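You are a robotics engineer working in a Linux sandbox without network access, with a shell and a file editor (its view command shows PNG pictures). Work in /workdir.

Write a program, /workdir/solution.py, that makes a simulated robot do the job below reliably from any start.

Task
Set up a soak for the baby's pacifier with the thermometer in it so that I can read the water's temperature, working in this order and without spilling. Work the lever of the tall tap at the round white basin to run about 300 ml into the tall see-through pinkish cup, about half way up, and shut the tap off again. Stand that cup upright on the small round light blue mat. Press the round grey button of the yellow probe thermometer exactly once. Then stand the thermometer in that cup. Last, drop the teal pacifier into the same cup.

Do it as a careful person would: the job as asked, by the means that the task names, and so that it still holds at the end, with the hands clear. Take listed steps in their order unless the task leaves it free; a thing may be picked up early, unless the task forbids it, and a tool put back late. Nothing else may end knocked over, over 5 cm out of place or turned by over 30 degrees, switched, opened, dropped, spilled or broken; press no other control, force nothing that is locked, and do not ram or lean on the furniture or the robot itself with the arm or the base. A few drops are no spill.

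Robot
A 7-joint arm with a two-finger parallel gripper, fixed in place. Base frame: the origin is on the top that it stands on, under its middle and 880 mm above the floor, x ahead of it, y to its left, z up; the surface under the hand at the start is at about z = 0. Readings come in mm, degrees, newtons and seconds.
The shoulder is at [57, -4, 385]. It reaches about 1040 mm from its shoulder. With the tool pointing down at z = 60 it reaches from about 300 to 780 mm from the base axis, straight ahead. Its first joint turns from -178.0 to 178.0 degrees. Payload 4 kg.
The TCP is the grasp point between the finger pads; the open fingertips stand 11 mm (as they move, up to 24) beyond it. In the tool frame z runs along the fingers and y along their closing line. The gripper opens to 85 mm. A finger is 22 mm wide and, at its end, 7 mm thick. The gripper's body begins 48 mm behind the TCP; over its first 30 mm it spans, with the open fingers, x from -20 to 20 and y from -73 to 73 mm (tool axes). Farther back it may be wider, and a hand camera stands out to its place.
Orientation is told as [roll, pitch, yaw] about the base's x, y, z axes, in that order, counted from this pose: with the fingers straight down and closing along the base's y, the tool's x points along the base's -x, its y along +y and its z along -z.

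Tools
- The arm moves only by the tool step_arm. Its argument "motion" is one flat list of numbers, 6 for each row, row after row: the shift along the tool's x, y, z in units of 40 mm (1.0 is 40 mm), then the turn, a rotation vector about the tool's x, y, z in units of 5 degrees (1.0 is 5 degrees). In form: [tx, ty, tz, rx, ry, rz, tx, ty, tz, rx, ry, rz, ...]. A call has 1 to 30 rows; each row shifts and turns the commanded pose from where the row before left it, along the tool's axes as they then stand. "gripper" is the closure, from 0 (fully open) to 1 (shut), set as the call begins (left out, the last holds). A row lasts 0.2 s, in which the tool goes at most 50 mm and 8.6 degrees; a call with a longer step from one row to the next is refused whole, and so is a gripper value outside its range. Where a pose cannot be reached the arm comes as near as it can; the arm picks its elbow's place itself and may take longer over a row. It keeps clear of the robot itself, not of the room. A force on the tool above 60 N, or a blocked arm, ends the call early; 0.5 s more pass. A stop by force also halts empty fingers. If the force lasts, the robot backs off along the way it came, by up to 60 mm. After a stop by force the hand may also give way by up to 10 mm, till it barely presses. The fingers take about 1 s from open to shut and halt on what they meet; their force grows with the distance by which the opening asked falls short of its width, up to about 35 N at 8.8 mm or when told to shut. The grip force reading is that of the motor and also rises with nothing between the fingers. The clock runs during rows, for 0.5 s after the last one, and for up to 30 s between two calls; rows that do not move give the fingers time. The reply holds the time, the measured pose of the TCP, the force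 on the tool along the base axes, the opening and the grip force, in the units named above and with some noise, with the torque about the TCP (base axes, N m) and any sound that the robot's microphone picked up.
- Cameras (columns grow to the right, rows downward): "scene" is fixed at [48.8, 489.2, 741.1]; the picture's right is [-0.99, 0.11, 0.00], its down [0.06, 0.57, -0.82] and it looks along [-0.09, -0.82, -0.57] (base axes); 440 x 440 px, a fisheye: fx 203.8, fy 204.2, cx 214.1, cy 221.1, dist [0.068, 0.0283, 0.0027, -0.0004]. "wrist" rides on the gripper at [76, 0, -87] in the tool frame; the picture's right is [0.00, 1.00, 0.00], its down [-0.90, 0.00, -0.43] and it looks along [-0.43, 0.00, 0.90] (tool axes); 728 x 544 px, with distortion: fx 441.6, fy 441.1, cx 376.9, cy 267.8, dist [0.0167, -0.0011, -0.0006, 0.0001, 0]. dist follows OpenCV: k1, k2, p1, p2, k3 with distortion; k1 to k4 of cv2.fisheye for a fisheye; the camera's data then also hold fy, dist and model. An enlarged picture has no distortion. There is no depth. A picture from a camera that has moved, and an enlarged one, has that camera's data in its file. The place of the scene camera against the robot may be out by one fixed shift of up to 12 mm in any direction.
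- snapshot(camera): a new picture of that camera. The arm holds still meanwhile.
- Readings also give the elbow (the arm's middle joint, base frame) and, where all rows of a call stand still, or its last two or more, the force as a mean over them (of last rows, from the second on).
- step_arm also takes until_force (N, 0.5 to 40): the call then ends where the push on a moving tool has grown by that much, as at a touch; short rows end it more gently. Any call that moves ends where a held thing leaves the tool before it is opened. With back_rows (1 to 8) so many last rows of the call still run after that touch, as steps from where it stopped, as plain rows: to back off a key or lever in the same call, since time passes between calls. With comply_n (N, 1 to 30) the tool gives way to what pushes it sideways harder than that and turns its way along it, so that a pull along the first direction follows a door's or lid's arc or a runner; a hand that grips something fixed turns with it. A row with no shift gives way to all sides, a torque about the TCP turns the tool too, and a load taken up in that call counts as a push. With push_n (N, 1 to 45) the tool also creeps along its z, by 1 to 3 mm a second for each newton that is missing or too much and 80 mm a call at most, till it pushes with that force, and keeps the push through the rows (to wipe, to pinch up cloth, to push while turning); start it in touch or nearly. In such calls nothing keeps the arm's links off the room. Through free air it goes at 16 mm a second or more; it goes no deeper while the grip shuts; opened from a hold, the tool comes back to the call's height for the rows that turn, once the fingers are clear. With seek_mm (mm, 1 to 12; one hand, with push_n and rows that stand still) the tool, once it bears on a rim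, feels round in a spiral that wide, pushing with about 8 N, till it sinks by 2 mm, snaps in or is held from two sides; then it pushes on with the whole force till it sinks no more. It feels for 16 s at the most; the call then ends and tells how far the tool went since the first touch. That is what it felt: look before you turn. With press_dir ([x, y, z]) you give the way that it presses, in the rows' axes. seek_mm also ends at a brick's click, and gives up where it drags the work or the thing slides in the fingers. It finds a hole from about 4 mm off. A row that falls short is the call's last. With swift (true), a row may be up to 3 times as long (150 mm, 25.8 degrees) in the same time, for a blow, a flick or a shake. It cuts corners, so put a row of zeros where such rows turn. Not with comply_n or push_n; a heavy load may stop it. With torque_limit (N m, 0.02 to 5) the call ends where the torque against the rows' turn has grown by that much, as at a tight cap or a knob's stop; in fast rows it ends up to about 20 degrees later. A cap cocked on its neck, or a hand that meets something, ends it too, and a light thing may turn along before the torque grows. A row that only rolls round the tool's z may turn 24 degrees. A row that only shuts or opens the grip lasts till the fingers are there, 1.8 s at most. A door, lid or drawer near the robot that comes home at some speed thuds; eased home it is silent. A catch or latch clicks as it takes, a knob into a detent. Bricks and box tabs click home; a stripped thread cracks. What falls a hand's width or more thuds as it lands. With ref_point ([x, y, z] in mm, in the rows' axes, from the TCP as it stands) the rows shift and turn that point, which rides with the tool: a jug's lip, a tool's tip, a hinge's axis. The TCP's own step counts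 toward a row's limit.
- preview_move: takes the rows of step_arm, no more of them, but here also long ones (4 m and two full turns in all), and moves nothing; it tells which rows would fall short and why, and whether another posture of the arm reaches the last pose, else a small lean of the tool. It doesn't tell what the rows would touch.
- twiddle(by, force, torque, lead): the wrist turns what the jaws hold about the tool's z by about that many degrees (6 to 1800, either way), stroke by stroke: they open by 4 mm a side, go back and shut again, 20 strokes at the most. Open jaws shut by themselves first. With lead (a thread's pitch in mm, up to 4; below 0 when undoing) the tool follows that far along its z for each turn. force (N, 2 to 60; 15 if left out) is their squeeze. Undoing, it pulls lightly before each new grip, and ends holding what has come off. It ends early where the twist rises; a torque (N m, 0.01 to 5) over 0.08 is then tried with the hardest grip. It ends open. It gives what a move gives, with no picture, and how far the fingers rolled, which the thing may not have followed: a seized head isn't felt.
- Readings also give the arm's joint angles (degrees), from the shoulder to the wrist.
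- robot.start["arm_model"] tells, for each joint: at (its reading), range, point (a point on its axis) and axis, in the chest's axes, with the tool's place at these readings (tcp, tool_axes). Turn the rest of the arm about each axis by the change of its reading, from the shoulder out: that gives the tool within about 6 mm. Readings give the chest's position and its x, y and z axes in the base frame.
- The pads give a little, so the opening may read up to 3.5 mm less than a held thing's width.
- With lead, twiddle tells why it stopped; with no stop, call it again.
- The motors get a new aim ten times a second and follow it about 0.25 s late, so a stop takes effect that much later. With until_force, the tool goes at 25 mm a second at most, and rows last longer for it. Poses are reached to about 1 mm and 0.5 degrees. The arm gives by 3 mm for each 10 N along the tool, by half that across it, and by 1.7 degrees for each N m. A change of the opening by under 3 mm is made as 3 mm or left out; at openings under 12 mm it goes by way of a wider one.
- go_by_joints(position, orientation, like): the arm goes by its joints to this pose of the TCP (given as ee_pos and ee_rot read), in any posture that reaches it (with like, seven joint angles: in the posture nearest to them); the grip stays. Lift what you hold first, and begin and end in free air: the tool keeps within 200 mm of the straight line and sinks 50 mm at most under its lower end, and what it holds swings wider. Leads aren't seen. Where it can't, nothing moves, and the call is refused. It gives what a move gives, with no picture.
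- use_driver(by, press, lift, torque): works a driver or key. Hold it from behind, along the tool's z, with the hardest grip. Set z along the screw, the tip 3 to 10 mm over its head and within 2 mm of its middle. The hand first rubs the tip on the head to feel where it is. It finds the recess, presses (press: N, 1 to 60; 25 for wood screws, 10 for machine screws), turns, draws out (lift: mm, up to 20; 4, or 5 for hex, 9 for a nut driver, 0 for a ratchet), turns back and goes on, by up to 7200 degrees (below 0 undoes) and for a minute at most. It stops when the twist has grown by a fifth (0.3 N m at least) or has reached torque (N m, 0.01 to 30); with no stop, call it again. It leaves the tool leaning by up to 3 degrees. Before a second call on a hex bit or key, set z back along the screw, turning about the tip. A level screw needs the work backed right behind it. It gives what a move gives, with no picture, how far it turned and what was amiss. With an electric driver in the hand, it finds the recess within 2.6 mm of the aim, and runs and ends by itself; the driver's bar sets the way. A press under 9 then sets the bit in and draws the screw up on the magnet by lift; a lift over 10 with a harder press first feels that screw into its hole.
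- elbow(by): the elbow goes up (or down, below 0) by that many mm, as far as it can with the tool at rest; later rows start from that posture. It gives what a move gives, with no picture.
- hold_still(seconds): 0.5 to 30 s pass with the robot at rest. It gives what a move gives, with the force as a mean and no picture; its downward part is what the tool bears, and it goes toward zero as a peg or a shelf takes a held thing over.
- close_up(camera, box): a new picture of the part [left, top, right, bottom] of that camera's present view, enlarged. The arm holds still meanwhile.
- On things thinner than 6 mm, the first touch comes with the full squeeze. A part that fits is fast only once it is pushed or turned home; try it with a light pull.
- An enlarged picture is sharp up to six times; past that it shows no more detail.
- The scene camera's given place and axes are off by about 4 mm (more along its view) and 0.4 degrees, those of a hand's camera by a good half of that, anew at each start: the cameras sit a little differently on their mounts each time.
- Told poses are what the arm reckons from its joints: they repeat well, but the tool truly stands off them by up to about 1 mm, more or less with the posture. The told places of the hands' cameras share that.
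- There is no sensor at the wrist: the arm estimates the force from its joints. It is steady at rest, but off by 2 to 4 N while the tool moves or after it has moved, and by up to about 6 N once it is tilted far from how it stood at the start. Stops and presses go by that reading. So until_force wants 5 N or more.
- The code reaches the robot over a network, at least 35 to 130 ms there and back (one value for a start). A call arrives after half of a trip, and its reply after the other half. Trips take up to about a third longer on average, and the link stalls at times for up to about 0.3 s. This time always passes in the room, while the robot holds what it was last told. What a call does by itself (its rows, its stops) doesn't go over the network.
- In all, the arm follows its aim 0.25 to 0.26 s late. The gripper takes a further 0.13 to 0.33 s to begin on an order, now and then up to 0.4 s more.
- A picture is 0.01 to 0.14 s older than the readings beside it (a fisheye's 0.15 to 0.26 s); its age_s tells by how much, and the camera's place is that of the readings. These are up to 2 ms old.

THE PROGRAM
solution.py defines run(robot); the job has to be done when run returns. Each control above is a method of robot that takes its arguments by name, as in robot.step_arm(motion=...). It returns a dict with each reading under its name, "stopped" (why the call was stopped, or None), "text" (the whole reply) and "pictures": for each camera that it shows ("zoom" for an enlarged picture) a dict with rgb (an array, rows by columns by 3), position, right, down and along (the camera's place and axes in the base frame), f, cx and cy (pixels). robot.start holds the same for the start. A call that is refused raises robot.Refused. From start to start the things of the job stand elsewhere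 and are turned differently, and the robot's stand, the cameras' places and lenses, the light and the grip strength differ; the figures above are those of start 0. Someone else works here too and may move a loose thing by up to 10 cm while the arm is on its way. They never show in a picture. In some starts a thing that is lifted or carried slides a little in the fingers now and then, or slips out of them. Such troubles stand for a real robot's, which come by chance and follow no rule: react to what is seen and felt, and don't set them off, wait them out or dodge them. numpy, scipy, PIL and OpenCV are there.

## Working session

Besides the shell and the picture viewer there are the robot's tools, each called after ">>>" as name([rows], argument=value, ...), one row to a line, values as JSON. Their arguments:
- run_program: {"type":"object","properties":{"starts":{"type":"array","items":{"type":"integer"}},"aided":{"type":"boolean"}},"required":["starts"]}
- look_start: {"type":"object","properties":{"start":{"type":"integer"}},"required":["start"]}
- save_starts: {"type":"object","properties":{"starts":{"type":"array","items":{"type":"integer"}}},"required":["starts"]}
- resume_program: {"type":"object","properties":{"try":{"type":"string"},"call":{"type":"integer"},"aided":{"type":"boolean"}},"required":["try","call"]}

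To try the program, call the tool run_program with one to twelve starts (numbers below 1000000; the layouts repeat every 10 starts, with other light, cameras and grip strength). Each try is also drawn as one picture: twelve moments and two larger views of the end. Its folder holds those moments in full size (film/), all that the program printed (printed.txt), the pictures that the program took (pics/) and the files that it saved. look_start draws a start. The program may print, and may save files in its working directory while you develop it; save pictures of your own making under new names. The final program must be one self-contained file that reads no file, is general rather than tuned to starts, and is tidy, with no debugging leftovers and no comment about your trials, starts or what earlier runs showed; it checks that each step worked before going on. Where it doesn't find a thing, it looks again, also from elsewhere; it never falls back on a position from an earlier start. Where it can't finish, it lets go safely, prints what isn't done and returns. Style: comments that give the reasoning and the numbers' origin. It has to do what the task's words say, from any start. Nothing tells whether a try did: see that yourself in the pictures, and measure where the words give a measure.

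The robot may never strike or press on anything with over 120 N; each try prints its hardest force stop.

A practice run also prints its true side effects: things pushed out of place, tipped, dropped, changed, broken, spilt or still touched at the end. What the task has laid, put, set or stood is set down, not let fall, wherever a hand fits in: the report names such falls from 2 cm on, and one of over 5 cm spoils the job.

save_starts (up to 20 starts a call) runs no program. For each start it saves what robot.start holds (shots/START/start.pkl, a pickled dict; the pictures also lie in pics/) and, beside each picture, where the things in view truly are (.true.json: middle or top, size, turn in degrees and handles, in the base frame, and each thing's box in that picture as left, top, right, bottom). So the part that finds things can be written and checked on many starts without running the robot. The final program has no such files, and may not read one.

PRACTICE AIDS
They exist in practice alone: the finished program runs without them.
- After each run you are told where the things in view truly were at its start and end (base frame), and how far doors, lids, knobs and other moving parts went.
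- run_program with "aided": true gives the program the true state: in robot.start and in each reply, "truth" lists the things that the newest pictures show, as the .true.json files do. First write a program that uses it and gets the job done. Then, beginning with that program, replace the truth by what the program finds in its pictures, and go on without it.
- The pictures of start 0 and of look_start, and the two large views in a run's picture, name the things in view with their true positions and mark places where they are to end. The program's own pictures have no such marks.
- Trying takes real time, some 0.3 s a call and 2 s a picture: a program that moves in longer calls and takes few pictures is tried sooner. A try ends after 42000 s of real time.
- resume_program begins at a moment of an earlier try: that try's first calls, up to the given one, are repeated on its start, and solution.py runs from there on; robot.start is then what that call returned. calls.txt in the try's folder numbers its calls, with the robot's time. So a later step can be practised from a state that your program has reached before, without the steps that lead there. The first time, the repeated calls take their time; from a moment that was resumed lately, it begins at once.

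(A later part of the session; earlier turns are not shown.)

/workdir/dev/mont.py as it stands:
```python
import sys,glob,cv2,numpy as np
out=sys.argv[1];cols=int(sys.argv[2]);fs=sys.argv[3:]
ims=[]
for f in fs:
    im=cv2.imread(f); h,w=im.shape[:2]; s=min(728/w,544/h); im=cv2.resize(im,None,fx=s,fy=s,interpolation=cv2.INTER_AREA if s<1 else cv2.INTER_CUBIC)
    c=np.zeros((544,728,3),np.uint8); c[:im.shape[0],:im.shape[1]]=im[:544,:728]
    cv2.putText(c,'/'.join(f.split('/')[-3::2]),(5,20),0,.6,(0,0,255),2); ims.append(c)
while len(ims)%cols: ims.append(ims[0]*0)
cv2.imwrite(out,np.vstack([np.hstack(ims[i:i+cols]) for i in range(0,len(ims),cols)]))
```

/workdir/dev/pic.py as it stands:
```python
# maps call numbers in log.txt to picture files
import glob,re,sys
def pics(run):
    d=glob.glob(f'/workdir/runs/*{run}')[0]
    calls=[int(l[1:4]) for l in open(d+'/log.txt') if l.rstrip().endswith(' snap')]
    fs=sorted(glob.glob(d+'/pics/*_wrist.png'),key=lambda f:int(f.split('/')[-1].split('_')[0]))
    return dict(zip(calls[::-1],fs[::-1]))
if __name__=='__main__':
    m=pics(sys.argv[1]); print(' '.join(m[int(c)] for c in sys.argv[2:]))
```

>>> run_program(starts=[170,171,172,173,174,175,176,177,178,179])

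```text
start 170: the program ran to its end; ended at 330 s after 187 calls; force stops 0; side effects: none; picture: runs/040_start170/film.png
truly, at the start (base frame, mm): measuring cup middle [739.0, 50.0, 68.0], turned -90.0 degrees; drip mat middle [627.0, -34.0, 2.0], turned -73.0 degrees; probe thermometer start button middle [333.0, -18.0, 16.0], slid to -0.0 (shut 0.0, open 2.0); probe thermometer middle [274.0, -62.0, 7.0], turned -143.0 degrees; pacifier middle [681.0, -233.0, 17.0], turned 180.0 degrees; toothpaste tube lid middle [457.0, -513.0, 483.0], turned to -0.0 degrees (shut 0.0, open 150.0); worn toothbrush head middle [210.0, -312.0, 186.0], turned 180.0 degrees; toothpaste tube middle [457.0, -514.0, 558.0], turned -171.0 degrees; toothpaste tube lid middle [456.0, -589.0, 483.0], turned to -0.0 degrees (shut 0.0, open 150.0); ultrasonic cleaner lid middle [400.0, -414.0, 106.0], turned to -0.0 degrees (shut 0.0, open 105.0); toothpaste tube middle [456.0, -589.0, 558.0], turned 169.0 degrees; electric toothbrush start button middle [210.0, -299.0, 100.0], slid to -0.0 (shut 0.0, open 2.0); ultrasonic cleaner plug middle [360.0, -626.0, 210.0], turned 180.0 degrees; toothbrush charger plug middle [240.0, -626.0, 210.0], turned 180.0 degrees; ultrasonic cleaner start button middle [340.0, -332.0, 53.0], slid to -0.0 (shut 0.0, open 3.0); electric toothbrush middle [210.0, -315.0, 83.0], turned 180.0 degrees
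truly, at the end (base frame, mm): measuring cup middle [624.0, -35.0, 72.0], turned -90.0 degrees; drip mat middle [627.0, -34.0, 2.0], turned -73.0 degrees; probe thermometer start button middle [651.0, -55.0, 154.0], slid to -0.0 (shut 0.0, open 2.0); probe thermometer middle [631.0, -41.0, 85.0], turned 145.0 degrees; pacifier middle [609.0, -13.0, 71.0], turned 146.0 degrees; gold bangle middle [520.0, -225.0, 9.0], turned -180.0 degrees; jewelry dish middle [480.0, -225.0, 7.0], turned -180.0 degrees; silver brooch middle [440.0, -250.0, 11.0], turned 180.0 degrees; battery middle [540.0, -310.0, 25.0], turned -180.0 degrees; rechargeable battery middle [580.0, -330.0, 25.0], turned -180.0 degrees; battery cover middle [615.0, -417.0, 162.0], turned to -0.0 degrees (shut 0.0, open 120.0); dental retainer middle [343.0, -228.0, 5.0], turned -160.0 degrees; automatic soap dispenser middle [615.0, -369.0, 85.0], turned -180.0 degrees; ultrasonic cleaner lid middle [400.0, -414.0, 106.0], turned to -0.0 degrees (shut 0.0, open 105.0); worn toothbrush head middle [210.0, -312.0, 186.0], turned 180.0 degrees; ultrasonic cleaner middle [400.0, -400.0, 50.0], turned -180.0 degrees
truly, parts that move: probe thermometer start button slides from 0 (shut) to 2 (open) mm: -0 at the start, -0 to -0 on the way, -0 at the end; toothpaste tube lid turns from 0 (shut) to 150 (open) degrees: -0 at the start, -0 to -0 on the way, -0 at the end; toothpaste tube lid turns from 0 (shut) to 150 (open) degrees: -0 at the start, -0 to -0 on the way, -0 at the end; ultrasonic cleaner lid turns from 0 (shut) to 105 (open) degrees: -0 at the start, -0 to -0 on the way, -0 at the end; electric toothbrush start button slides from 0 (shut) to 2 (open) mm: -0 at the start, -0 to -0 on the way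, -0 at the end; ultrasonic cleaner start button slides from 0 (shut) to 3 (open) mm: -0 at the start, -0 to -0 on the way, -0 at the end; battery cover turns from 0 (shut) to 120 (open) degrees: -0 at the start, -0 to -0 on the way, -0 at the end; toothpaste tube lid turns from 0 (shut) to 150 (open) degrees: -0 at the start, -0 to -0 on the way, -0 at the end
The cup holds about 302 ml.
All done.

start 171: the program ran to its end; ended at 361 s after 191 calls; force stops 0; side effects: none; picture: runs/040_start171/film.png
truly, at the start (base frame, mm): measuring cup middle [641.0, 59.0, 68.0], turned 63.0 degrees; drip mat middle [533.0, -152.0, 2.0], turned -123.0 degrees; probe thermometer start button middle [425.0, 87.0, 16.0], slid to -0.0 (shut 0.0, open 2.0); probe thermometer middle [441.0, 15.0, 7.0], turned -77.0 degrees; pacifier middle [555.0, -60.0, 17.0], turned 70.0 degrees
truly, at the end (base frame, mm): measuring cup middle [529.0, -152.0, 72.0], turned 18.0 degrees; drip mat middle [533.0, -152.0, 2.0], turned -123.0 degrees; probe thermometer start button middle [546.0, -179.0, 154.0], slid to -0.0 (shut 0.0, open 2.0); probe thermometer middle [532.0, -159.0, 85.0], turned 124.0 degrees; pacifier middle [510.0, -135.0, 75.0], turned -60.0 degrees; battery cover middle [515.0, -417.0, 162.0], turned to -0.0 degrees (shut 0.0, open 120.0); gold bangle middle [420.0, -225.0, 9.0], turned -180.0 degrees; battery middle [440.0, -310.0, 25.0], turned -180.0 degrees; jewelry dish middle [380.0, -225.0, 7.0], turned -180.0 degrees; silver brooch middle [340.0, -250.0, 11.0], turned 180.0 degrees; automatic soap dispenser middle [515.0, -369.0, 85.0], turned -180.0 degrees; rechargeable battery middle [480.0, -330.0, 25.0], turned -180.0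 degrees; ultrasonic cleaner lid middle [300.0, -414.0, 106.0], turned to -0.0 degrees (shut 0.0, open 105.0); dental retainer middle [243.0, -228.0, 5.0], turned -160.0 degrees; ultrasonic cleaner middle [300.0, -400.0, 50.0], turned -180.0 degrees; worn toothbrush head middle [110.0, -312.0, 186.0], turned 180.0 degrees
truly, parts that move: probe thermometer start button slides from 0 (shut) to 2 (open) mm: -0 at the start, -0 to -0 on the way, -0 at the end; battery cover turns from 0 (shut) to 120 (open) degrees: -0 at the start, -0 to -0 on the way, -0 at the end; ultrasonic cleaner lid turns from 0 (shut) to 105 (open) degrees: -0 at the start, -0 to -0 on the way, -0 at the end; counter tap turns from 0 (shut) to 45 (open) degrees: 0 at the start, 0 to 12.8 on the way, 0 at the end; ultrasonic cleaner start button slides from 0 (shut) to 3 (open) mm: -0 at the start, -0 to -0 on the way, -0 at the end; electric toothbrush start button slides from 0 (shut) to 2 (open) mm: -0 at the start, -0 to -0 on the way, -0 at the end; nail care drawer slides from 0 (shut) to 380 (open) mm: 0 at the start, 0 to 0 on the way, 0 at the end
The cup holds about 307 ml.
All done.

start 172: the program ran to its end; ended at 346 s after 184 calls; force stops 0; side effects: none; picture: runs/040_start172/film.png
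truly, at the start (base frame, mm): measuring cup middle [548.0, -447.0, 68.0], turned -134.0 degrees; drip mat middle [325.0, -572.0, 2.0], turned 3.0 degrees; probe thermometer middle [273.0, -269.0, 7.0], turned -46.0 degrees; pacifier middle [401.0, -471.0, 17.0], turned -112.0 degrees
truly, at the end (base frame, mm): measuring cup middle [319.0, -573.0, 72.0], turned -144.0 degrees; drip mat middle [325.0, -572.0, 2.0], turned 3.0 degrees; probe thermometer start button middle [336.0, -602.0, 163.0], slid to -0.0 (shut 0.0, open 2.0); probe thermometer middle [331.0, -592.0, 90.0], turned 120.0 degrees; pacifier middle [321.0, -563.0, 61.0], turned 177.0 degrees; battery cover middle [140.0, -730.0, 162.0], turned to -0.0 degrees (shut 0.0, open 120.0); battery middle [163.0, -601.0, 25.0], turned 135.0 degrees; gold bangle middle [209.0, -527.0, 9.0], turned 135.0 degrees; automatic soap dispenser middle [174.0, -696.0, 85.0], turned 135.0 degrees; rechargeable battery middle [177.0, -643.0, 25.0], turned 135.0 degrees; jewelry dish middle [180.0, -498.0, 7.0], turned 135.0 degrees; silver brooch middle [134.0, -488.0, 11.0], turned 135.0 degrees; ultrasonic cleaner lid middle [-10.0, -576.0, 106.0], turned to -0.0 degrees (shut 0.0, open 105.0); ultrasonic cleaner start button middle [6.0, -475.0, 53.0], slid to -0.0 (shut 0.0, open 3.0); ultrasonic cleaner middle [0.0, -566.0, 50.0], turned 135.0 degrees; dental retainer middle [81.0, -403.0, 5.0], turned 155.0 degrees
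truly, parts that move: lens solution bottle lid turns from 0 (shut) to 150 (open) degrees: -0 at the start, -0 to -0 on the way, -0 at the end; battery cover turns from 0 (shut) to 120 (open) degrees: -0 at the start, -0 to -0 on the way, -0 at the end; counter tap turns from 0 (shut) to 45 (open) degrees: 0 at the start, 0 to 13 on the way, 0 at the end; ultrasonic cleaner lid turns from 0 (shut) to 105 (open) degrees: -0 at the start, -0 to -0 on the way, -0 at the end; ultrasonic cleaner start button slides from 0 (shut) to 3 (open) mm: -0 at the start, -0 to -0 on the way, -0 at the end; lens solution bottle lid turns from 0 (shut) to 150 (open) degrees: -0 at the start, -0 to -0 on the way, -0 at the end; lens solution bottle lid turns from 0 (shut) to 150 (open) degrees: -0 at the start, -0 to -0 on the way, -0 at the end; probe thermometer start button slides from 0 (shut) to 2 (open) mm: -0 at the start, -0 to -0 on the way, -0 at the end
The cup holds about 299 ml.
All done.

start 173: the program ran to its end; ended at 364 s after 189 calls; force stops 0; side effects: none; picture: runs/040_start173/film.png
truly, at the start (base frame, mm): measuring cup middle [445.0, 513.0, 68.0], turned 59.0 degrees; drip mat middle [524.0, 367.0, 2.0], turned 84.0 degrees; probe thermometer start button middle [330.0, 250.0, 16.0], slid to -0.0 (shut 0.0, open 2.0); probe thermometer middle [262.0, 224.0, 7.0], turned -159.0 degrees; pacifier middle [758.0, 71.0, 17.0], turned -97.0 degrees
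truly, at the end (base frame, mm): measuring cup middle [523.0, 373.0, 72.0], turned 36.0 degrees; drip mat middle [524.0, 367.0, 2.0], turned 84.0 degrees; probe thermometer start button middle [550.0, 392.0, 163.0], slid to -0.0 (shut 0.0, open 2.0); probe thermometer middle [541.0, 386.0, 90.0], turned -145.0 degrees; pacifier middle [509.0, 356.0, 61.0], turned -11.0 degrees; battery cover middle [695.0, 104.0, 162.0], turned to -0.0 degrees (shut 0.0, open 120.0); gold bangle middle [491.0, 173.0, 9.0], turned -135.0 degrees; battery middle [566.0, 127.0, 25.0], turned -135.0 degrees; jewelry dish middle [463.0, 145.0, 7.0], turned -135.0 degrees; rechargeable battery middle [608.0, 141.0, 25.0], turned -135.0 degrees; automatic soap dispenser middle [660.0, 139.0, 85.0], turned -135.0 degrees; silver brooch middle [453.0, 99.0, 11.0], turned -135.0 degrees; ultrasonic cleaner lid middle [540.0, -45.0, 106.0], turned to -0.0 degrees (shut 0.0, open 105.0); dental retainer middle [368.0, 46.0, 5.0], turned -115.0 degrees; ultrasonic cleaner middle [531.0, -36.0, 50.0], turned -135.0 degrees; counter tap middle [916.0, 237.0, 152.0], turned to 0.0 degrees (shut 0.0, open 45.0)
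truly, parts that move: probe thermometer start button slides from 0 (shut) to 2 (open) mm: -0 at the start, -0 to -0 on the way, -0 at the end; battery cover turns from 0 (shut) to 120 (open) degrees: -0 at the start, -0 to -0 on the way, -0 at the end; counter tap turns from 0 (shut) to 45 (open) degrees: 0 at the start, 0 to 12.8 on the way, 0 at the end; ultrasonic cleaner lid turns from 0 (shut) to 105 (open) degrees: -0 at the start, -0 to -0 on the way, -0 at the end; ultrasonic cleaner start button slides from 0 (shut) to 3 (open) mm: -0 at the start, -0 to -0 on the way, -0 at the end; electric toothbrush start button slides from 0 (shut) to 2 (open) mm: -0 at the start, -0 to -0 on the way, -0 at the end; tweezers leg turns from 0 (shut) to 6 (open) degrees: -0 at the start, -0 to -0 on the way, -0 at the end
The cup holds about 300 ml.
All done.

start 174: the program ran to its end; ended at 409 s after 216 calls; force stops 0; side effects: none; picture: runs/040_start174/film.png
truly, at the start (base frame, mm): measuring cup middle [814.0, 48.0, 68.0], turned -161.0 degrees; drip mat middle [516.0, 42.0, 2.0], turned 167.0 degrees; probe thermometer start button middle [373.0, 13.0, 16.0], slid to -0.0 (shut 0.0, open 2.0); probe thermometer middle [377.0, -60.0, 7.0], turned -87.0 degrees; pacifier middle [754.0, -435.0, 17.0], turned -55.0 degrees; ultrasonic cleaner lid middle [400.0, -414.0, 106.0], turned to -0.0 degrees (shut 0.0, open 105.0); battery cover middle [615.0, -418.0, 162.0], turned to -0.0 degrees (shut 0.0, open 120.0); ultrasonic cleaner start button middle [340.0, -332.0, 53.0], slid to -0.0 (shut 0.0, open 3.0); silver brooch middle [440.0, -250.0, 11.0], turned 180.0 degrees; jewelry dish middle [480.0, -225.0, 7.0], turned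 180.0 degrees; dental retainer middle [343.0, -228.0, 5.0], turned -160.0 degrees; gold bangle middle [520.0, -225.0, 9.0], turned 180.0 degrees; battery middle [540.0, -310.0, 25.0], turned 180.0 degrees; retainer tablet middle [300.0, -285.0, 5.0], turned -90.0 degrees; ultrasonic cleaner middle [400.0, -400.0, 50.0], turned 180.0 degrees; automatic soap dispenser middle [615.0, -369.0, 85.0], turned 180.0 degrees
truly, at the end (base frame, mm): measuring cup middle [516.0, 44.0, 72.0], turned 156.0 degrees; drip mat middle [516.0, 42.0, 2.0], turned 167.0 degrees; probe thermometer start button middle [536.0, 69.0, 163.0], slid to -0.0 (shut 0.0, open 2.0); probe thermometer middle [530.0, 61.0, 90.0], turned -129.0 degrees; pacifier middle [511.0, 36.0, 59.0], turned 52.0 degrees; jewelry dish middle [480.0, -225.0, 7.0], turned 180.0 degrees; gold bangle middle [520.0, -225.0, 9.0], turned 180.0 degrees; silver brooch middle [440.0, -250.0, 11.0], turned 180.0 degrees; dental retainer middle [343.0, -228.0, 5.0], turned -160.0 degrees; battery middle [540.0, -310.0, 25.0], turned 180.0 degrees; ultrasonic cleaner start button middle [340.0, -332.0, 53.0], slid to -0.0 (shut 0.0, open 3.0); retainer tablet middle [300.0, -285.0, 5.0], turned -90.0 degrees; rechargeable battery middle [580.0, -330.0, 25.0], turned 180.0 degrees; ultrasonic cleaner lid middle [400.0, -414.0, 106.0], turned to -0.0 degrees (shut 0.0, open 105.0); battery cover middle [615.0, -418.0, 162.0], turned to -0.0 degrees (shut 0.0, open 120.0); automatic soap dispenser middle [615.0, -369.0, 85.0], turned 180.0 degrees
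truly, parts that move: probe thermometer start button slides from 0 (shut) to 2 (open) mm: -0 at the start, -0 to -0 on the way, -0 at the end; ultrasonic cleaner lid turns from 0 (shut) to 105 (open) degrees: -0 at the start, -0 to -0 on the way, -0 at the end; battery cover turns from 0 (shut) to 120 (open) degrees: -0 at the start, -0 to -0 on the way, -0 at the end; ultrasonic cleaner start button slides from 0 (shut) to 3 (open) mm: -0 at the start, -0 to -0 on the way, -0 at the end; counter tap turns from 0 (shut) to 45 (open) degrees: 0 at the start, 0 to 13.1 on the way, 0 at the end; electric toothbrush start button slides from 0 (shut) to 2 (open) mm: -0 at the start, -0 to -0 on the way, -0 at the end; nail care drawer slides from 0 (shut) to 380 (open) mm: 0 at the start, 0 to 0 on the way, 0 at the end; tweezers leg turns from 0 (shut) to 6 (open) degrees: -0 at the start, -0 to -0 on the way, -0 at the end
The cup holds about 297 ml.
All done.

start 175: the program ran to its end; ended at 334 s after 185 calls; force stops 0; side effects: none; picture: runs/040_start175/film.png
truly, at the start (base frame, mm): measuring cup middle [354.0, 432.0, 68.0], turned 168.0 degrees; drip mat middle [600.0, 307.0, 2.0], turned 151.0 degrees; probe thermometer start button middle [284.0, 195.0, 16.0], slid to -0.0 (shut 0.0, open 2.0); probe thermometer middle [224.0, 154.0, 7.0], turned -146.0 degrees; pacifier middle [449.0, 288.0, 17.0], turned -72.0 degrees
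truly, at the end (base frame, mm): measuring cup middle [600.0, 304.0, 72.0], turned 143.0 degrees; drip mat middle [600.0, 307.0, 2.0], turned 151.0 degrees; probe thermometer start button middle [629.0, 319.0, 164.0], slid to -0.0 (shut 0.0, open 2.0); probe thermometer middle [622.0, 315.0, 91.0], turned -153.0 degrees; pacifier middle [592.0, 293.0, 60.0], turned -34.0 degrees; battery cover middle [730.0, 140.0, 162.0], turned to -0.0 degrees (shut 0.0, open 120.0); automatic soap dispenser middle [696.0, 174.0, 85.0], turned -135.0 degrees; battery middle [601.0, 163.0, 25.0], turned -135.0 degrees; rechargeable battery middle [643.0, 177.0, 25.0], turned -135.0 degrees; gold bangle middle [527.0, 209.0, 9.0], turned -135.0 degrees; ultrasonic cleaner lid middle [576.0, -10.0, 106.0], turned to -0.0 degrees (shut 0.0, open 105.0); jewelry dish middle [499.0, 180.0, 7.0], turned -135.0 degrees; silver brooch middle [488.0, 134.0, 11.0], turned -135.0 degrees; ultrasonic cleaner start button middle [475.0, 6.0, 53.0], slid to -0.0 (shut 0.0, open 3.0); ultrasonic cleaner middle [566.0, 0.0, 50.0], turned -135.0 degrees; dental retainer middle [403.0, 81.0, 5.0], turned -115.0 degrees
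truly, parts that move: probe thermometer start button slides from 0 (shut) to 2 (open) mm: -0 at the start, -0 to -0 on the way, -0 at the end; battery cover turns from 0 (shut) to 120 (open) degrees: -0 at the start, -0 to -0 on the way, -0 at the end; counter tap turns from 0 (shut) to 45 (open) degrees: 0 at the start, 0 to 12.8 on the way, 0 at the end; ultrasonic cleaner lid turns from 0 (shut) to 105 (open) degrees: -0 at the start, -0 to -0 on the way, -0 at the end; ultrasonic cleaner start button slides from 0 (shut) to 3 (open) mm: -0 at the start, -0 to -0 on the way, -0 at the end; electric toothbrush start button slides from 0 (shut) to 2 (open) mm: -0 at the start, -0 to -0 on the way, -0 at the end; nail care drawer slides from 0 (shut) to 380 (open) mm: 0 at the start, 0 to 0 on the way, 0 at the end; tweezers leg turns from 0 (shut) to 6 (open) degrees: -0 at the start, -0 to -0 on the way, -0 at the end
The cup holds about 305 ml.
All done.

start 176: the program ran to its end; ended at 372 s after 201 calls; force stops 0; side effects: none; picture: runs/040_start176/film.png
truly, at the start (base frame, mm): measuring cup middle [682.0, 56.0, 68.0], turned 118.0 degrees; drip mat middle [498.0, -72.0, 2.0], turned -133.0 degrees; probe thermometer start button middle [335.0, 106.0, 16.0], slid to -0.0 (shut 0.0, open 2.0); probe thermometer middle [370.0, 42.0, 7.0], turned -62.0 degrees; pacifier middle [617.0, -94.0, 17.0], turned -12.0 degrees; toothpaste tube middle [356.0, -589.0, 558.0], turned 169.0 degrees; worn toothbrush head middle [110.0, -313.0, 186.0], turned 180.0 degrees; battery cover middle [515.0, -418.0, 162.0], turned to -0.0 degrees (shut 0.0, open 120.0); ultrasonic cleaner lid middle [300.0, -414.0, 106.0], turned to -0.0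 degrees (shut 0.0, open 105.0); battery charger plug middle [400.0, -626.0, 210.0], turned 180.0 degrees; ultrasonic cleaner plug middle [260.0, -626.0, 210.0], turned 180.0 degrees; ultrasonic cleaner start button middle [240.0, -332.0, 53.0], slid to -0.0 (shut 0.0, open 3.0); automatic soap dispenser middle [515.0, -369.0, 85.0], turned 180.0 degrees; ultrasonic cleaner middle [300.0, -400.0, 50.0], turned 180.0 degrees; toothbrush charger plug middle [140.0, -626.0, 210.0], turned 180.0 degrees; battery middle [440.0, -310.0, 25.0], turned 180.0 degrees
truly, at the end (base frame, mm): measuring cup middle [503.0, -75.0, 72.0], turned 85.0 degrees; drip mat middle [498.0, -72.0, 2.0], turned -133.0 degrees; probe thermometer start button middle [521.0, -101.0, 163.0], slid to -0.0 (shut 0.0, open 2.0); probe thermometer middle [515.0, -92.0, 90.0], turned 125.0 degrees; pacifier middle [484.0, -64.0, 61.0], turned -70.0 degrees; gold bangle middle [420.0, -225.0, 9.0], turned 180.0 degrees; jewelry dish middle [380.0, -225.0, 7.0], turned 180.0 degrees; silver brooch middle [340.0, -250.0, 11.0], turned 180.0 degrees; battery middle [440.0, -310.0, 25.0], turned 180.0 degrees; rechargeable battery middle [480.0, -330.0, 25.0], turned 180.0 degrees; automatic soap dispenser middle [515.0, -369.0, 85.0], turned 180.0 degrees; ultrasonic cleaner lid middle [300.0, -414.0, 106.0], turned to -0.0 degrees (shut 0.0, open 105.0); dental retainer middle [243.0, -228.0, 5.0], turned -160.0 degrees; worn toothbrush head middle [110.0, -313.0, 186.0], turned 180.0 degrees; ultrasonic cleaner middle [300.0, -400.0, 50.0], turned 180.0 degrees; retainer tablet middle [200.0, -285.0, 5.0], turned -90.0 degrees
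truly, parts that move: probe thermometer start button slides from 0 (shut) to 2 (open) mm: -0 at the start, -0 to -0 on the way, -0 at the end; battery cover turns from 0 (shut) to 120 (open) degrees: -0 at the start, -0 to -0 on the way, -0 at the end; ultrasonic cleaner lid turns from 0 (shut) to 105 (open) degrees: -0 at the start, -0 to -0 on the way, -0 at the end; ultrasonic cleaner start button slides from 0 (shut) to 3 (open) mm: -0 at the start, -0 to -0 on the way, -0 at the end; toothpaste tube lid turns from 0 (shut) to 150 (open) degrees: -0 at the start, -0 to -0 on the way, -0 at the end; toothpaste tube lid turns from 0 (shut) to 150 (open) degrees: -0 at the start, -0 to -0 on the way, -0 at the end; counter tap turns from 0 (shut) to 45 (open) degrees: 0 at the start, 0 to 13.5 on the way, 0 at the end; electric toothbrush start button slides from 0 (shut) to 2 (open) mm: -0 at the start, -0 to -0 on the way, -0 at the end
The cup holds about 305 ml.
All done.

start 177: the program ran to its end; ended at 360 s after 205 calls; force stops 0; side effects: none; picture: runs/040_start177/film.png
truly, at the start (base frame, mm): measuring cup middle [468.0, 552.0, 68.0], turned 60.0 degrees; drip mat middle [604.0, 341.0, 2.0], turned -65.0 degrees; probe thermometer start button middle [386.0, 228.0, 16.0], slid to -0.0 (shut 0.0, open 2.0); probe thermometer middle [325.0, 189.0, 7.0], turned -148.0 degrees; pacifier middle [770.0, 241.0, 17.0], turned 19.0 degrees
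truly, at the end (base frame, mm): measuring cup middle [592.0, 338.0, 72.0], turned 28.0 degrees; drip mat middle [604.0, 341.0, 2.0], turned -65.0 degrees; probe thermometer start button middle [620.0, 355.0, 164.0], slid to -0.0 (shut 0.0, open 2.0); probe thermometer middle [612.0, 350.0, 91.0], turned -149.0 degrees; pacifier middle [586.0, 322.0, 60.0], turned 18.0 degrees; battery cover middle [730.0, 140.0, 162.0], turned to -0.0 degrees (shut 0.0, open 120.0); automatic soap dispenser middle [696.0, 174.0, 85.0], turned -135.0 degrees; battery middle [601.0, 163.0, 25.0], turned -135.0 degrees; gold bangle middle [527.0, 209.0, 9.0], turned -135.0 degrees; rechargeable battery middle [643.0, 177.0, 25.0], turned -135.0 degrees; jewelry dish middle [499.0, 180.0, 7.0], turned -135.0 degrees; silver brooch middle [488.0, 134.0, 11.0], turned -135.0 degrees; ultrasonic cleaner lid middle [576.0, -10.0, 106.0], turned to -0.0 degrees (shut 0.0, open 105.0); ultrasonic cleaner middle [566.0, 0.0, 50.0], turned -135.0 degrees; dental retainer middle [403.0, 81.0, 5.0], turned -115.0 degrees; worn toothbrush head middle [369.0, -72.0, 186.0], turned -135.0 degrees
truly, parts that move: probe thermometer start button slides from 0 (shut) to 2 (open) mm: -0 at the start, -0 to -0 on the way, -0 at the end; battery cover turns from 0 (shut) to 120 (open) degrees: -0 at the start, -0 to -0 on the way, -0 at the end; lens solution bottle lid turns from 0 (shut) to 150 (open) degrees: -0 at the start, -0 to -0 on the way, -0 at the end; counter tap turns from 0 (shut) to 45 (open) degrees: 0 at the start, 0 to 13.2 on the way, 0 at the end; ultrasonic cleaner lid turns from 0 (shut) to 105 (open) degrees: -0 at the start, -0 to -0 on the way, -0 at the end; ultrasonic cleaner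 start button slides from 0 (shut) to 3 (open) mm: -0 at the start, -0 to -0 on the way, -0 at the end; electric toothbrush start button slides from 0 (shut) to 2 (open) mm: -0 at the start, -0 to -0 on the way, -0 at the end; tweezers leg turns from 0 (shut) to 6 (open) degrees: -0 at the start, -0 to -0 on the way, -0 at the end
The cup holds about 296 ml.
All done.

start 178: the program ran to its end; ended at 420 s after 235 calls; force stops 0; side effects: none; picture: runs/040_start178/film.png
truly, at the start (base frame, mm): measuring cup middle [531.0, 66.0, 68.0], turned -88.0 degrees; drip mat middle [705.0, -4.0, 2.0], turned 99.0 degrees; probe thermometer middle [361.0, -66.0, 7.0], turned -25.0 degrees; pacifier middle [557.0, -193.0, 17.0], turned 139.0 degrees
truly, at the end (base frame, mm): measuring cup middle [703.0, -5.0, 72.0], turned -82.0 degrees; drip mat middle [705.0, -4.0, 2.0], turned 99.0 degrees; probe thermometer middle [711.0, -8.0, 84.0], turned 149.0 degrees; pacifier middle [690.0, 14.0, 66.0], turned 172.0 degrees; gold bangle middle [420.0, -225.0, 9.0], turned 180.0 degrees; battery cover middle [515.0, -418.0, 162.0], turned to -0.0 degrees (shut 0.0, open 120.0); rechargeable battery middle [480.0, -330.0, 25.0], turned 180.0 degrees; automatic soap dispenser middle [515.0, -369.0, 85.0], turned 180.0 degrees; battery middle [440.0, -310.0, 25.0], turned 180.0 degrees; jewelry dish middle [380.0, -225.0, 7.0], turned 180.0 degrees; silver brooch middle [340.0, -250.0, 11.0], turned 180.0 degrees
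truly, parts that move: battery cover turns from 0 (shut) to 120 (open) degrees: -0 at the start, -0 to -0 on the way, -0 at the end; ultrasonic cleaner lid turns from 0 (shut) to 105 (open) degrees: -0 at the start, -0 to -0 on the way, -0 at the end; ultrasonic cleaner start button slides from 0 (shut) to 3 (open) mm: -0 at the start, -0 to -0 on the way, -0 at the end; counter tap turns from 0 (shut) to 45 (open) degrees: 0 at the start, 0 to 12.9 on the way, 0 at the end; probe thermometer start button slides from 0 (shut) to 2 (open) mm: -0 at the start, -0 to -0 on the way, -0 at the end; electric toothbrush start button slides from 0 (shut) to 2 (open) mm: -0 at the start, -0 to -0 on the way, -0 at the end; nail care drawer slides from 0 (shut) to 380 (open) mm: 0 at the start, 0 to 0 on the way, 0 at the end; tweezers leg turns from 0 (shut) to 6 (open) degrees: -0 at the start, -0 to -0 on the way, -0 at the end
The cup holds about 294 ml.
Trying to stand the thermometer in the cup: the arm did not get to [302. -37.  77.] (stopped in row 3: the held thing left the tool; the commanded pose is now the measured one).
Trying to stand the thermometer in the cup: the arm did not get to [304. -46.  77.] (stopped in row 3: the held thing left the tool; the commanded pose is now the measured one).
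All done.

start 179: the program ran to its end; ended at 812 s after 468 calls; force stops 0; side effects: none; picture: runs/040_start179/film.png
truly, at the start (base frame, mm): measuring cup middle [702.0, 64.0, 68.0], turned 26.0 degrees; drip mat middle [665.0, -208.0, 2.0], turned -107.0 degrees; probe thermometer start button middle [347.0, 57.0, 16.0], slid to -0.0 (shut 0.0, open 2.0); probe thermometer middle [329.0, -14.0, 7.0], turned -104.0 degrees; pacifier middle [703.0, -453.0, 17.0], turned -27.0 degrees
truly, at the end (base frame, mm): measuring cup middle [659.0, -209.0, 72.0], turned 17.0 degrees; drip mat middle [665.0, -208.0, 2.0], turned -107.0 degrees; probe thermometer start button middle [688.0, -220.0, 153.0], slid to -0.0 (shut 0.0, open 2.0); probe thermometer middle [665.0, -212.0, 84.0], turned 161.0 degrees; battery cover middle [616.0, -420.0, 162.0], turned to -0.0 degrees (shut 0.0, open 120.0); gold bangle middle [520.0, -225.0, 9.0], turned 180.0 degrees
truly, parts that move: probe thermometer start button slides from 0 (shut) to 2 (open) mm: -0 at the start, -0 to -0 on the way, -0 at the end; battery cover turns from 0 (shut) to 120 (open) degrees: -0 at the start, -0 to -0 on the way, -0 at the end; counter tap turns from 0 (shut) to 45 (open) degrees: 0 at the start, 0 to 12.7 on the way, 0 at the end; ultrasonic cleaner lid turns from 0 (shut) to 105 (open) degrees: -0 at the start, -0 to -0 on the way, -0 at the end; ultrasonic cleaner start button slides from 0 (shut) to 3 (open) mm: -0 at the start, -0 to -0 on the way, -0 at the end; electric toothbrush start button slides from 0 (shut) to 2 (open) mm: -0 at the start, -0 to -0 on the way, -0 at the end; nail care drawer slides from 0 (shut) to 380 (open) mm: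 0 at the start, 0 to 0 on the way, 0 at the end; brush drawer slides from 0 (shut) to 380 (open) mm: 0 at the start, 0 to 0 on the way, 0 at the end
The cup holds about 304 ml.
Trying to drop the pacifier into the cup: the arm was stopped on its way (the held thing left the tool; the commanded pose is now the measured one).
Trying to drop the pacifier into the cup: the pacifier was not found.
Trying to drop the pacifier into the cup: the pacifier was not found.
Trying to drop the pacifier into the cup: the pacifier was not found.
Trying to drop the pacifier into the cup: the pacifier was not found.
Trying to drop the pacifier into the cup: the pacifier was not found.
Not done: drop the pacifier into the cup.
```

View /workdir/runs/040_start179/film.png

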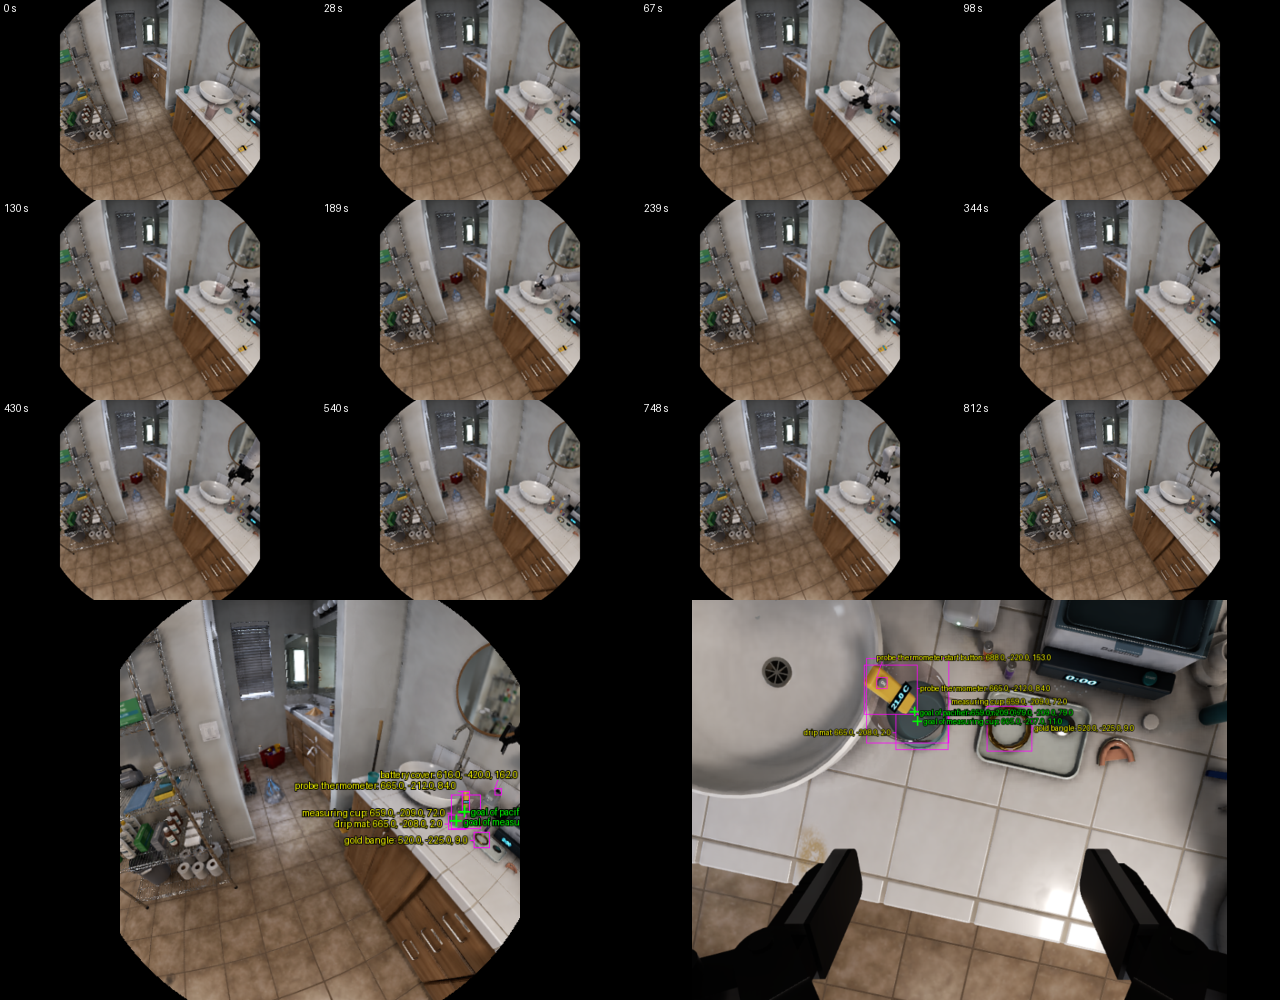

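```bash
cd /workdir; ls runs/040_start179; ls runs/040_start179/film; sed -n 165,235p runs/040_start179/calls.txt | cut -c1-220; cat dev/show.sh; cat dev/off.py
```

```text
calls.txt
film
film.png
pics
printed.txt
solution.py
00_0s.png
01_28s.png
02_67s.png
03_98s.png
04_130s.png
05_189s.png
06_239s.png
07_344s.png
08_430s.png
09_540s.png
10_748s.png
11_812s.png
165 297.4 s snapshot
166 302.0 s step_arm
167 306.3 s go_by_joints
168 309.3 s step_arm
169 309.4 s snapshot
170 311.1 s step_arm
171 315.0 s go_by_joints
172 317.0 s step_arm
173 320.0 s step_arm
174 320.1 s snapshot
175 322.4 s go_by_joints
176 322.5 s snapshot
177 323.5 s step_arm
178 323.6 s snapshot
179 324.8 s step_arm
180 324.9 s snapshot
181 326.2 s step_arm
182 326.3 s snapshot
183 328.3 s step_arm
184 328.4 s snapshot
185 332.7 s step_arm
186 344.1 s go_by_joints
187 345.9 s go_by_joints
188 351.9 s step_arm
189 352.1 s snapshot
190 353.2 s step_arm
191 355.6 s step_arm
192 358.1 s step_arm
193 358.9 s step_arm
194 359.9 s step_arm
195 361.9 s step_arm
196 365.8 s go_by_joints
197 366.8 s step_arm
198 369.3 s go_by_joints
199 371.7 s step_arm
200 371.8 s snapshot
201 374.1 s go_by_joints
202 374.2 s snapshot
203 375.9 s step_arm
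204 375.9 s snapshot
205 378.1 s go_by_joints
206 378.2 s snapshot
207 379.8 s step_arm
208 379.9 s snapshot
209 382.4 s go_by_joints
210 385.0 s step_arm
211 385.1 s snapshot
212 386.5 s go_by_joints
213 386.6 s snapshot
214 391.4 s go_by_joints
215 391.5 s snapshot
216 395.9 s go_by_joints
217 396.0 s snapshot
218 398.3 s go_by_joints
219 398.4 s snapshot
220 400.2 s go_by_joints
221 400.3 s snapshot
222 403.9 s go_by_joints
223 404.1 s snapshot
224 407.6 s go_by_joints
225 407.7 s snapshot
226 411.0 s go_by_joints
227 414.0 s step_arm
228 414.3 s snapshot
229 417.5 s go_by_joints
230 417.6 s snapshot
231 421.3 s go_by_joints
232 421.4 s snapshot
233 423.6 s go_by_joints
234 423.7 s snapshot
235 427.6 s go_by_joints
#!/bin/bash
r=$1; shift
python /workdir/dev/mont.py /tmp/m.png ${COLS:-2} $(python /workdir/dev/pic.py $r "$@")
import glob,os,pickle,json,time,sys
for _f in sorted(glob.glob('/workdir/src/[a-x]_*.py')): exec(compile(open(_f).read(),_f,'exec'))
np.set_printoptions(precision=1,suppress=True,linewidth=160)
class FakeArm:
    camera_shift=np.zeros(3)
    def __init__(s,d,w=85.):
        C=np.column_stack([d['right'],d['down'],d['along']])
        CAMR=np.array([[0,1,0],[-.9021,0,-.4316],[-.4316,0,.9021]]).T
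        s.axes=C@CAMR.T; s.position=np.array(d['position'])-s.axes@CAMERA_AT; s.opening=w
def mk(d,w=85.):
    v=View(d,FakeArm(d,w)); v.rgb=d['rgb']; return v
def loadv(f,w=85.):
    d=json.load(open(f[:-4]+'.json')); d['rgb']=cv2.imread(f)[...,::-1].copy(); return mk(d,w)
def start(i): return pickle.load(open(f'/workdir/shots/{i}/start.pkl','rb'))
def tile(ims,cols,out='/tmp/m.png',s=1.):
    ims=[cv2.resize(i,None,fx=s,fy=s,interpolation=cv2.INTER_AREA) for i in ims]
    while len(ims)%cols: ims.append(ims[0]*0)
    cv2.imwrite(out,np.vstack([np.hstack(ims[i:i+cols]) for i in range(0,len(ims),cols)]))
def g8(x,lo,hi): return cv2.cvtColor(np.uint8(np.clip(np.nan_to_num((x-lo)/(hi-lo)),0,1)*255),cv2.COLOR_GRAY2BGR)
def dots(im,uv,col=(0,0,255),r=1):
    for p in np.reshape(uv,(-1,2)):
        if np.all(np.abs(p)<5000): cv2.circle(im,(int(round(p[0]*16)),int(round(p[1]*16))),int(r*16),col,-1,cv2.LINE_AA,4)
LAY={0:(0,0),1:(0,100),2:(-45,0),3:(45,50),4:(0,0),5:(45,0),6:(0,100),7:(45,0),8:(0,100),9:(0,0)}
def true_basin(i):
    a,s=LAY[i%10]; p=turn(UP,a)@[900-s,-230,0]; return Basin(p[0],p[1],a)
class FR:
    Refused=RuntimeError
    def __init__(s,i): s.start=start(i)
class A0: camera_shift=np.zeros(3)
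CAL=[True]
def data(run):
    i,pics=pickle.load(open(glob.glob(f'/workdir/runs/{run}/data.pkl')[0],'rb')); out={}
    for tag,d,p,ax,w,truth in pics:
        d['rgb']=cv2.imdecode(d['rgb'],1); a=A0(); a.position,a.axes,a.opening=p,ax,w
        
        v=View(d,a); v.arm=a; v.rgb=d['rgb']; v.truth={t['name']:t for t in truth or []}; out.setdefault(tag,[]).append(v)
    if CAL[0]:
        vs=out['survey']+out['basin']+out['scanB'][:1]; sh=camera_shift(vs,vs[-1].arm)[0]
        for v in sum(out.values(),[]): v.eye=v.eye+v.arm.axes@sh
    return i,out
def bgr(v): return v.rgb[...,::-1].copy()
RUNS=['014_start%d'%k for k in (10,1,2,3,14,5,6,17,8,9)]
TT=pickle.load(open('/workdir/dev/T.pkl','rb'))
def crop(v,im,P,half,out=240):
    u,w=v.project(np.array(P,float)); h=half*441/np.linalg.norm(v.eye-P)
    M=np.array([[out/2/h,0,out/2-u*out/2/h],[0,out/2/h,out/2-w*out/2/h]]); return cv2.warpAffine(im,M,(out,out),flags=cv2.INTER_CUBIC)
sys.path.insert(0,'/workdir/dev'); from pic import pics
import re
def runview(run,call):
    d=glob.glob(f'/workdir/runs/*{run}')[0]; w=85.; sh=np.zeros(3)
    for l in open(d+'/log.txt'):
        if not l.startswith('[') or int(l[1:4])>call: continue
        m=re.search(r' w ([\d.]+) F',l)
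        if m: w=float(m.group(1))
        m=re.search(r'camera_shift \(\[(.*?)\]',l)
        if m: sh=np.array(m.group(1).split(),float)
    f=pics(run)[call]; j=json.load(open(f[:-4]+'.json')); j['rgb']=cv2.imread(f)[...,::-1].copy()
    a=FakeArm(j,w); a.camera_shift=sh; v=View(j,a); v.arm=a
    v.rgb=cv2.undistort(j['rgb'],v.lens,np.array(j['dist'])); return v
def runlog(run): return open(glob.glob(f'/workdir/runs/*{run}/log.txt')[0]).read().splitlines()
def runroom(run):
    L=runlog(run); end=[int(l[1:4]) for l in L if '> fill_cup' in l][0]
    m=[re.search(r'Basin\(\[(.*?)\], (.*?)\)',l) for l in L if 'fit_basin' in l][-1]
    b=Basin(*map(float,m.group(1).split()),float(m.group(2)))
    cs=[c for c in pics(run) if c<=end][-15:]
    room=Room(); room.set_basin(b); V=[runview(run,c) for c in cs]
    for k in range(3):
        vs=V[5*k:5*k+5]; room.add_edges(edge_points([vs[i] for i in (0,1,3,2,4)]))
    room.floor=0; return room,V
def topmap(room,extra=(),s=1.3):
    im=np.full((int(800*s),int(1000*s),3),255,np.uint8)
    def px(P): L=room.basin.from_base(P); return np.c_[(L[:,0]+800)*s,(400-L[:,1])*s]
    for p,u in zip(room.edges,px(room.edges)):
        c=cv2.applyColorMap(np.uint8([[min(p[2],250)]]),cv2.COLORMAP_JET)[0,0]; cv2.circle(im,(int(u[0]),int(u[1])),3,[int(x) for x in c],-1)
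    dots(im,px(room.basin.to_base(BASIN_R*ROUND)),(0,0,0),1)
    for P in extra: dots(im,px(np.array(P)),(255,0,255),1.5)
    return im
```

```bash
cd /workdir; cat dev/pic.py; python dev/pic.py 040_start179 189 200 211 213 215 217 219 221 223 225; COLS=3 dev/show.sh 040_start179 189 211 213 215 217 219 221 223 225
```

```text
# maps call numbers in log.txt to picture files
import glob,re,sys
def pics(run):
    d=glob.glob(f'/workdir/runs/*{run}')[0]
    calls=[int(l[1:4]) for l in open(d+'/log.txt') if l.rstrip().endswith(' snap')]
    fs=sorted(glob.glob(d+'/pics/*_wrist.png'),key=lambda f:int(f.split('/')[-1].split('_')[0]))
    return dict(zip(calls[::-1],fs[::-1]))
if __name__=='__main__':
    m=pics(sys.argv[1]); print(' '.join(m[int(c)] for c in sys.argv[2:]))Traceback (most recent call last):
  File "/workdir/dev/pic.py", line 9, in <module>
    m=pics(sys.argv[1]); print(' '.join(m[int(c)] for c in sys.argv[2:]))
  File "/workdir/dev/pic.py", line 5, in pics
    calls=[int(l[1:4]) for l in open(d+'/log.txt') if l.rstrip().endswith(' snap')]
                                ~~~~^^^^^^^^^^^^^^
FileNotFoundError: [Errno 2] No such file or directory: '/workdir/runs/040_start179/log.txt'
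Traceback (most recent call last):
  File "/workdir/dev/pic.py", line 9, in <module>
    m=pics(sys.argv[1]); print(' '.join(m[int(c)] for c in sys.argv[2:]))
  File "/workdir/dev/pic.py", line 5, in pics
    calls=[int(l[1:4]) for l in open(d+'/log.txt') if l.rstrip().endswith(' snap')]
                                ~~~~^^^^^^^^^^^^^^
FileNotFoundError: [Errno 2] No such file or directory: '/workdir/runs/040_start179/log.txt'
Traceback (most recent call last):
  File "/workdir/dev/mont.py", line 9, in <module>
    cv2.imwrite(out,np.vstack([np.hstack(ims[i:i+cols]) for i in range(0,len(ims),cols)]))
                    ~~~~~~~~~^^^^^^^^^^^^^^^^^^^^^^^^^^^^^^^^^^^^^^^^^^^^^^^^^^^^^^^^^^^^
ValueError: need at least one array to concatenate
```

View /tmp/m.png

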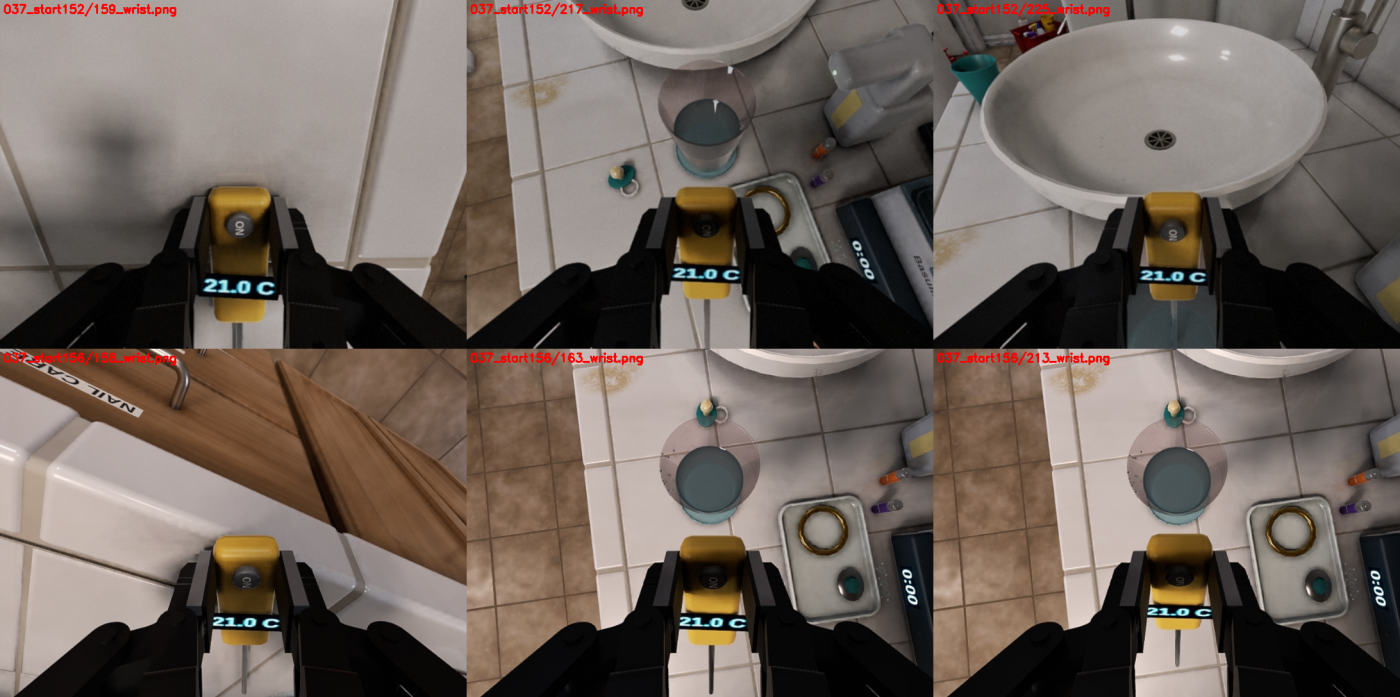

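```bash
cd /workdir; cat > dev/pic.py <<'EOF'
# maps call numbers to picture files
import glob,re,sys,os
def pics(run):
    d=glob.glob(f'/workdir/runs/*{run}')[0]
    if os.path.exists(d+'/log.txt'):
        calls=[int(l[1:4]) for l in open(d+'/log.txt') if l.rstrip().endswith(' snap')]
    else:
        calls=[int(l.split()[0]) for l in open(d+'/calls.txt') if l.rstrip().endswith(' snapshot')]
    fs=sorted(glob.glob(d+'/pics/*_wrist.png'),key=lambda f:int(f.split('/')[-1].split('_')[0]))
    return dict(zip(calls[::-1],fs[::-1]))
if __name__=='__main__':
    m=pics(sys.argv[1]); print(' '.join(m[int(c)] for c in sys.argv[2:]))
EOF
ls runs/040_start179/pics | wc -l; ls runs/040_start179/pics | tail -5; grep -c snapshot runs/040_start179/calls.txt; python dev/pic.py 040_start179 189 200 211;  COLS=3 dev/show.sh 040_start179 189 211 213 215 217 219 221 223 225
```

```text
386
513_wrist.png
515_wrist.json
515_wrist.png
517_wrist.json
517_wrist.png
191
/workdir/runs/040_start179/pics/223_wrist.png /workdir/runs/040_start179/pics/235_wrist.png /workdir/runs/040_start179/pics/246_wrist.png
```

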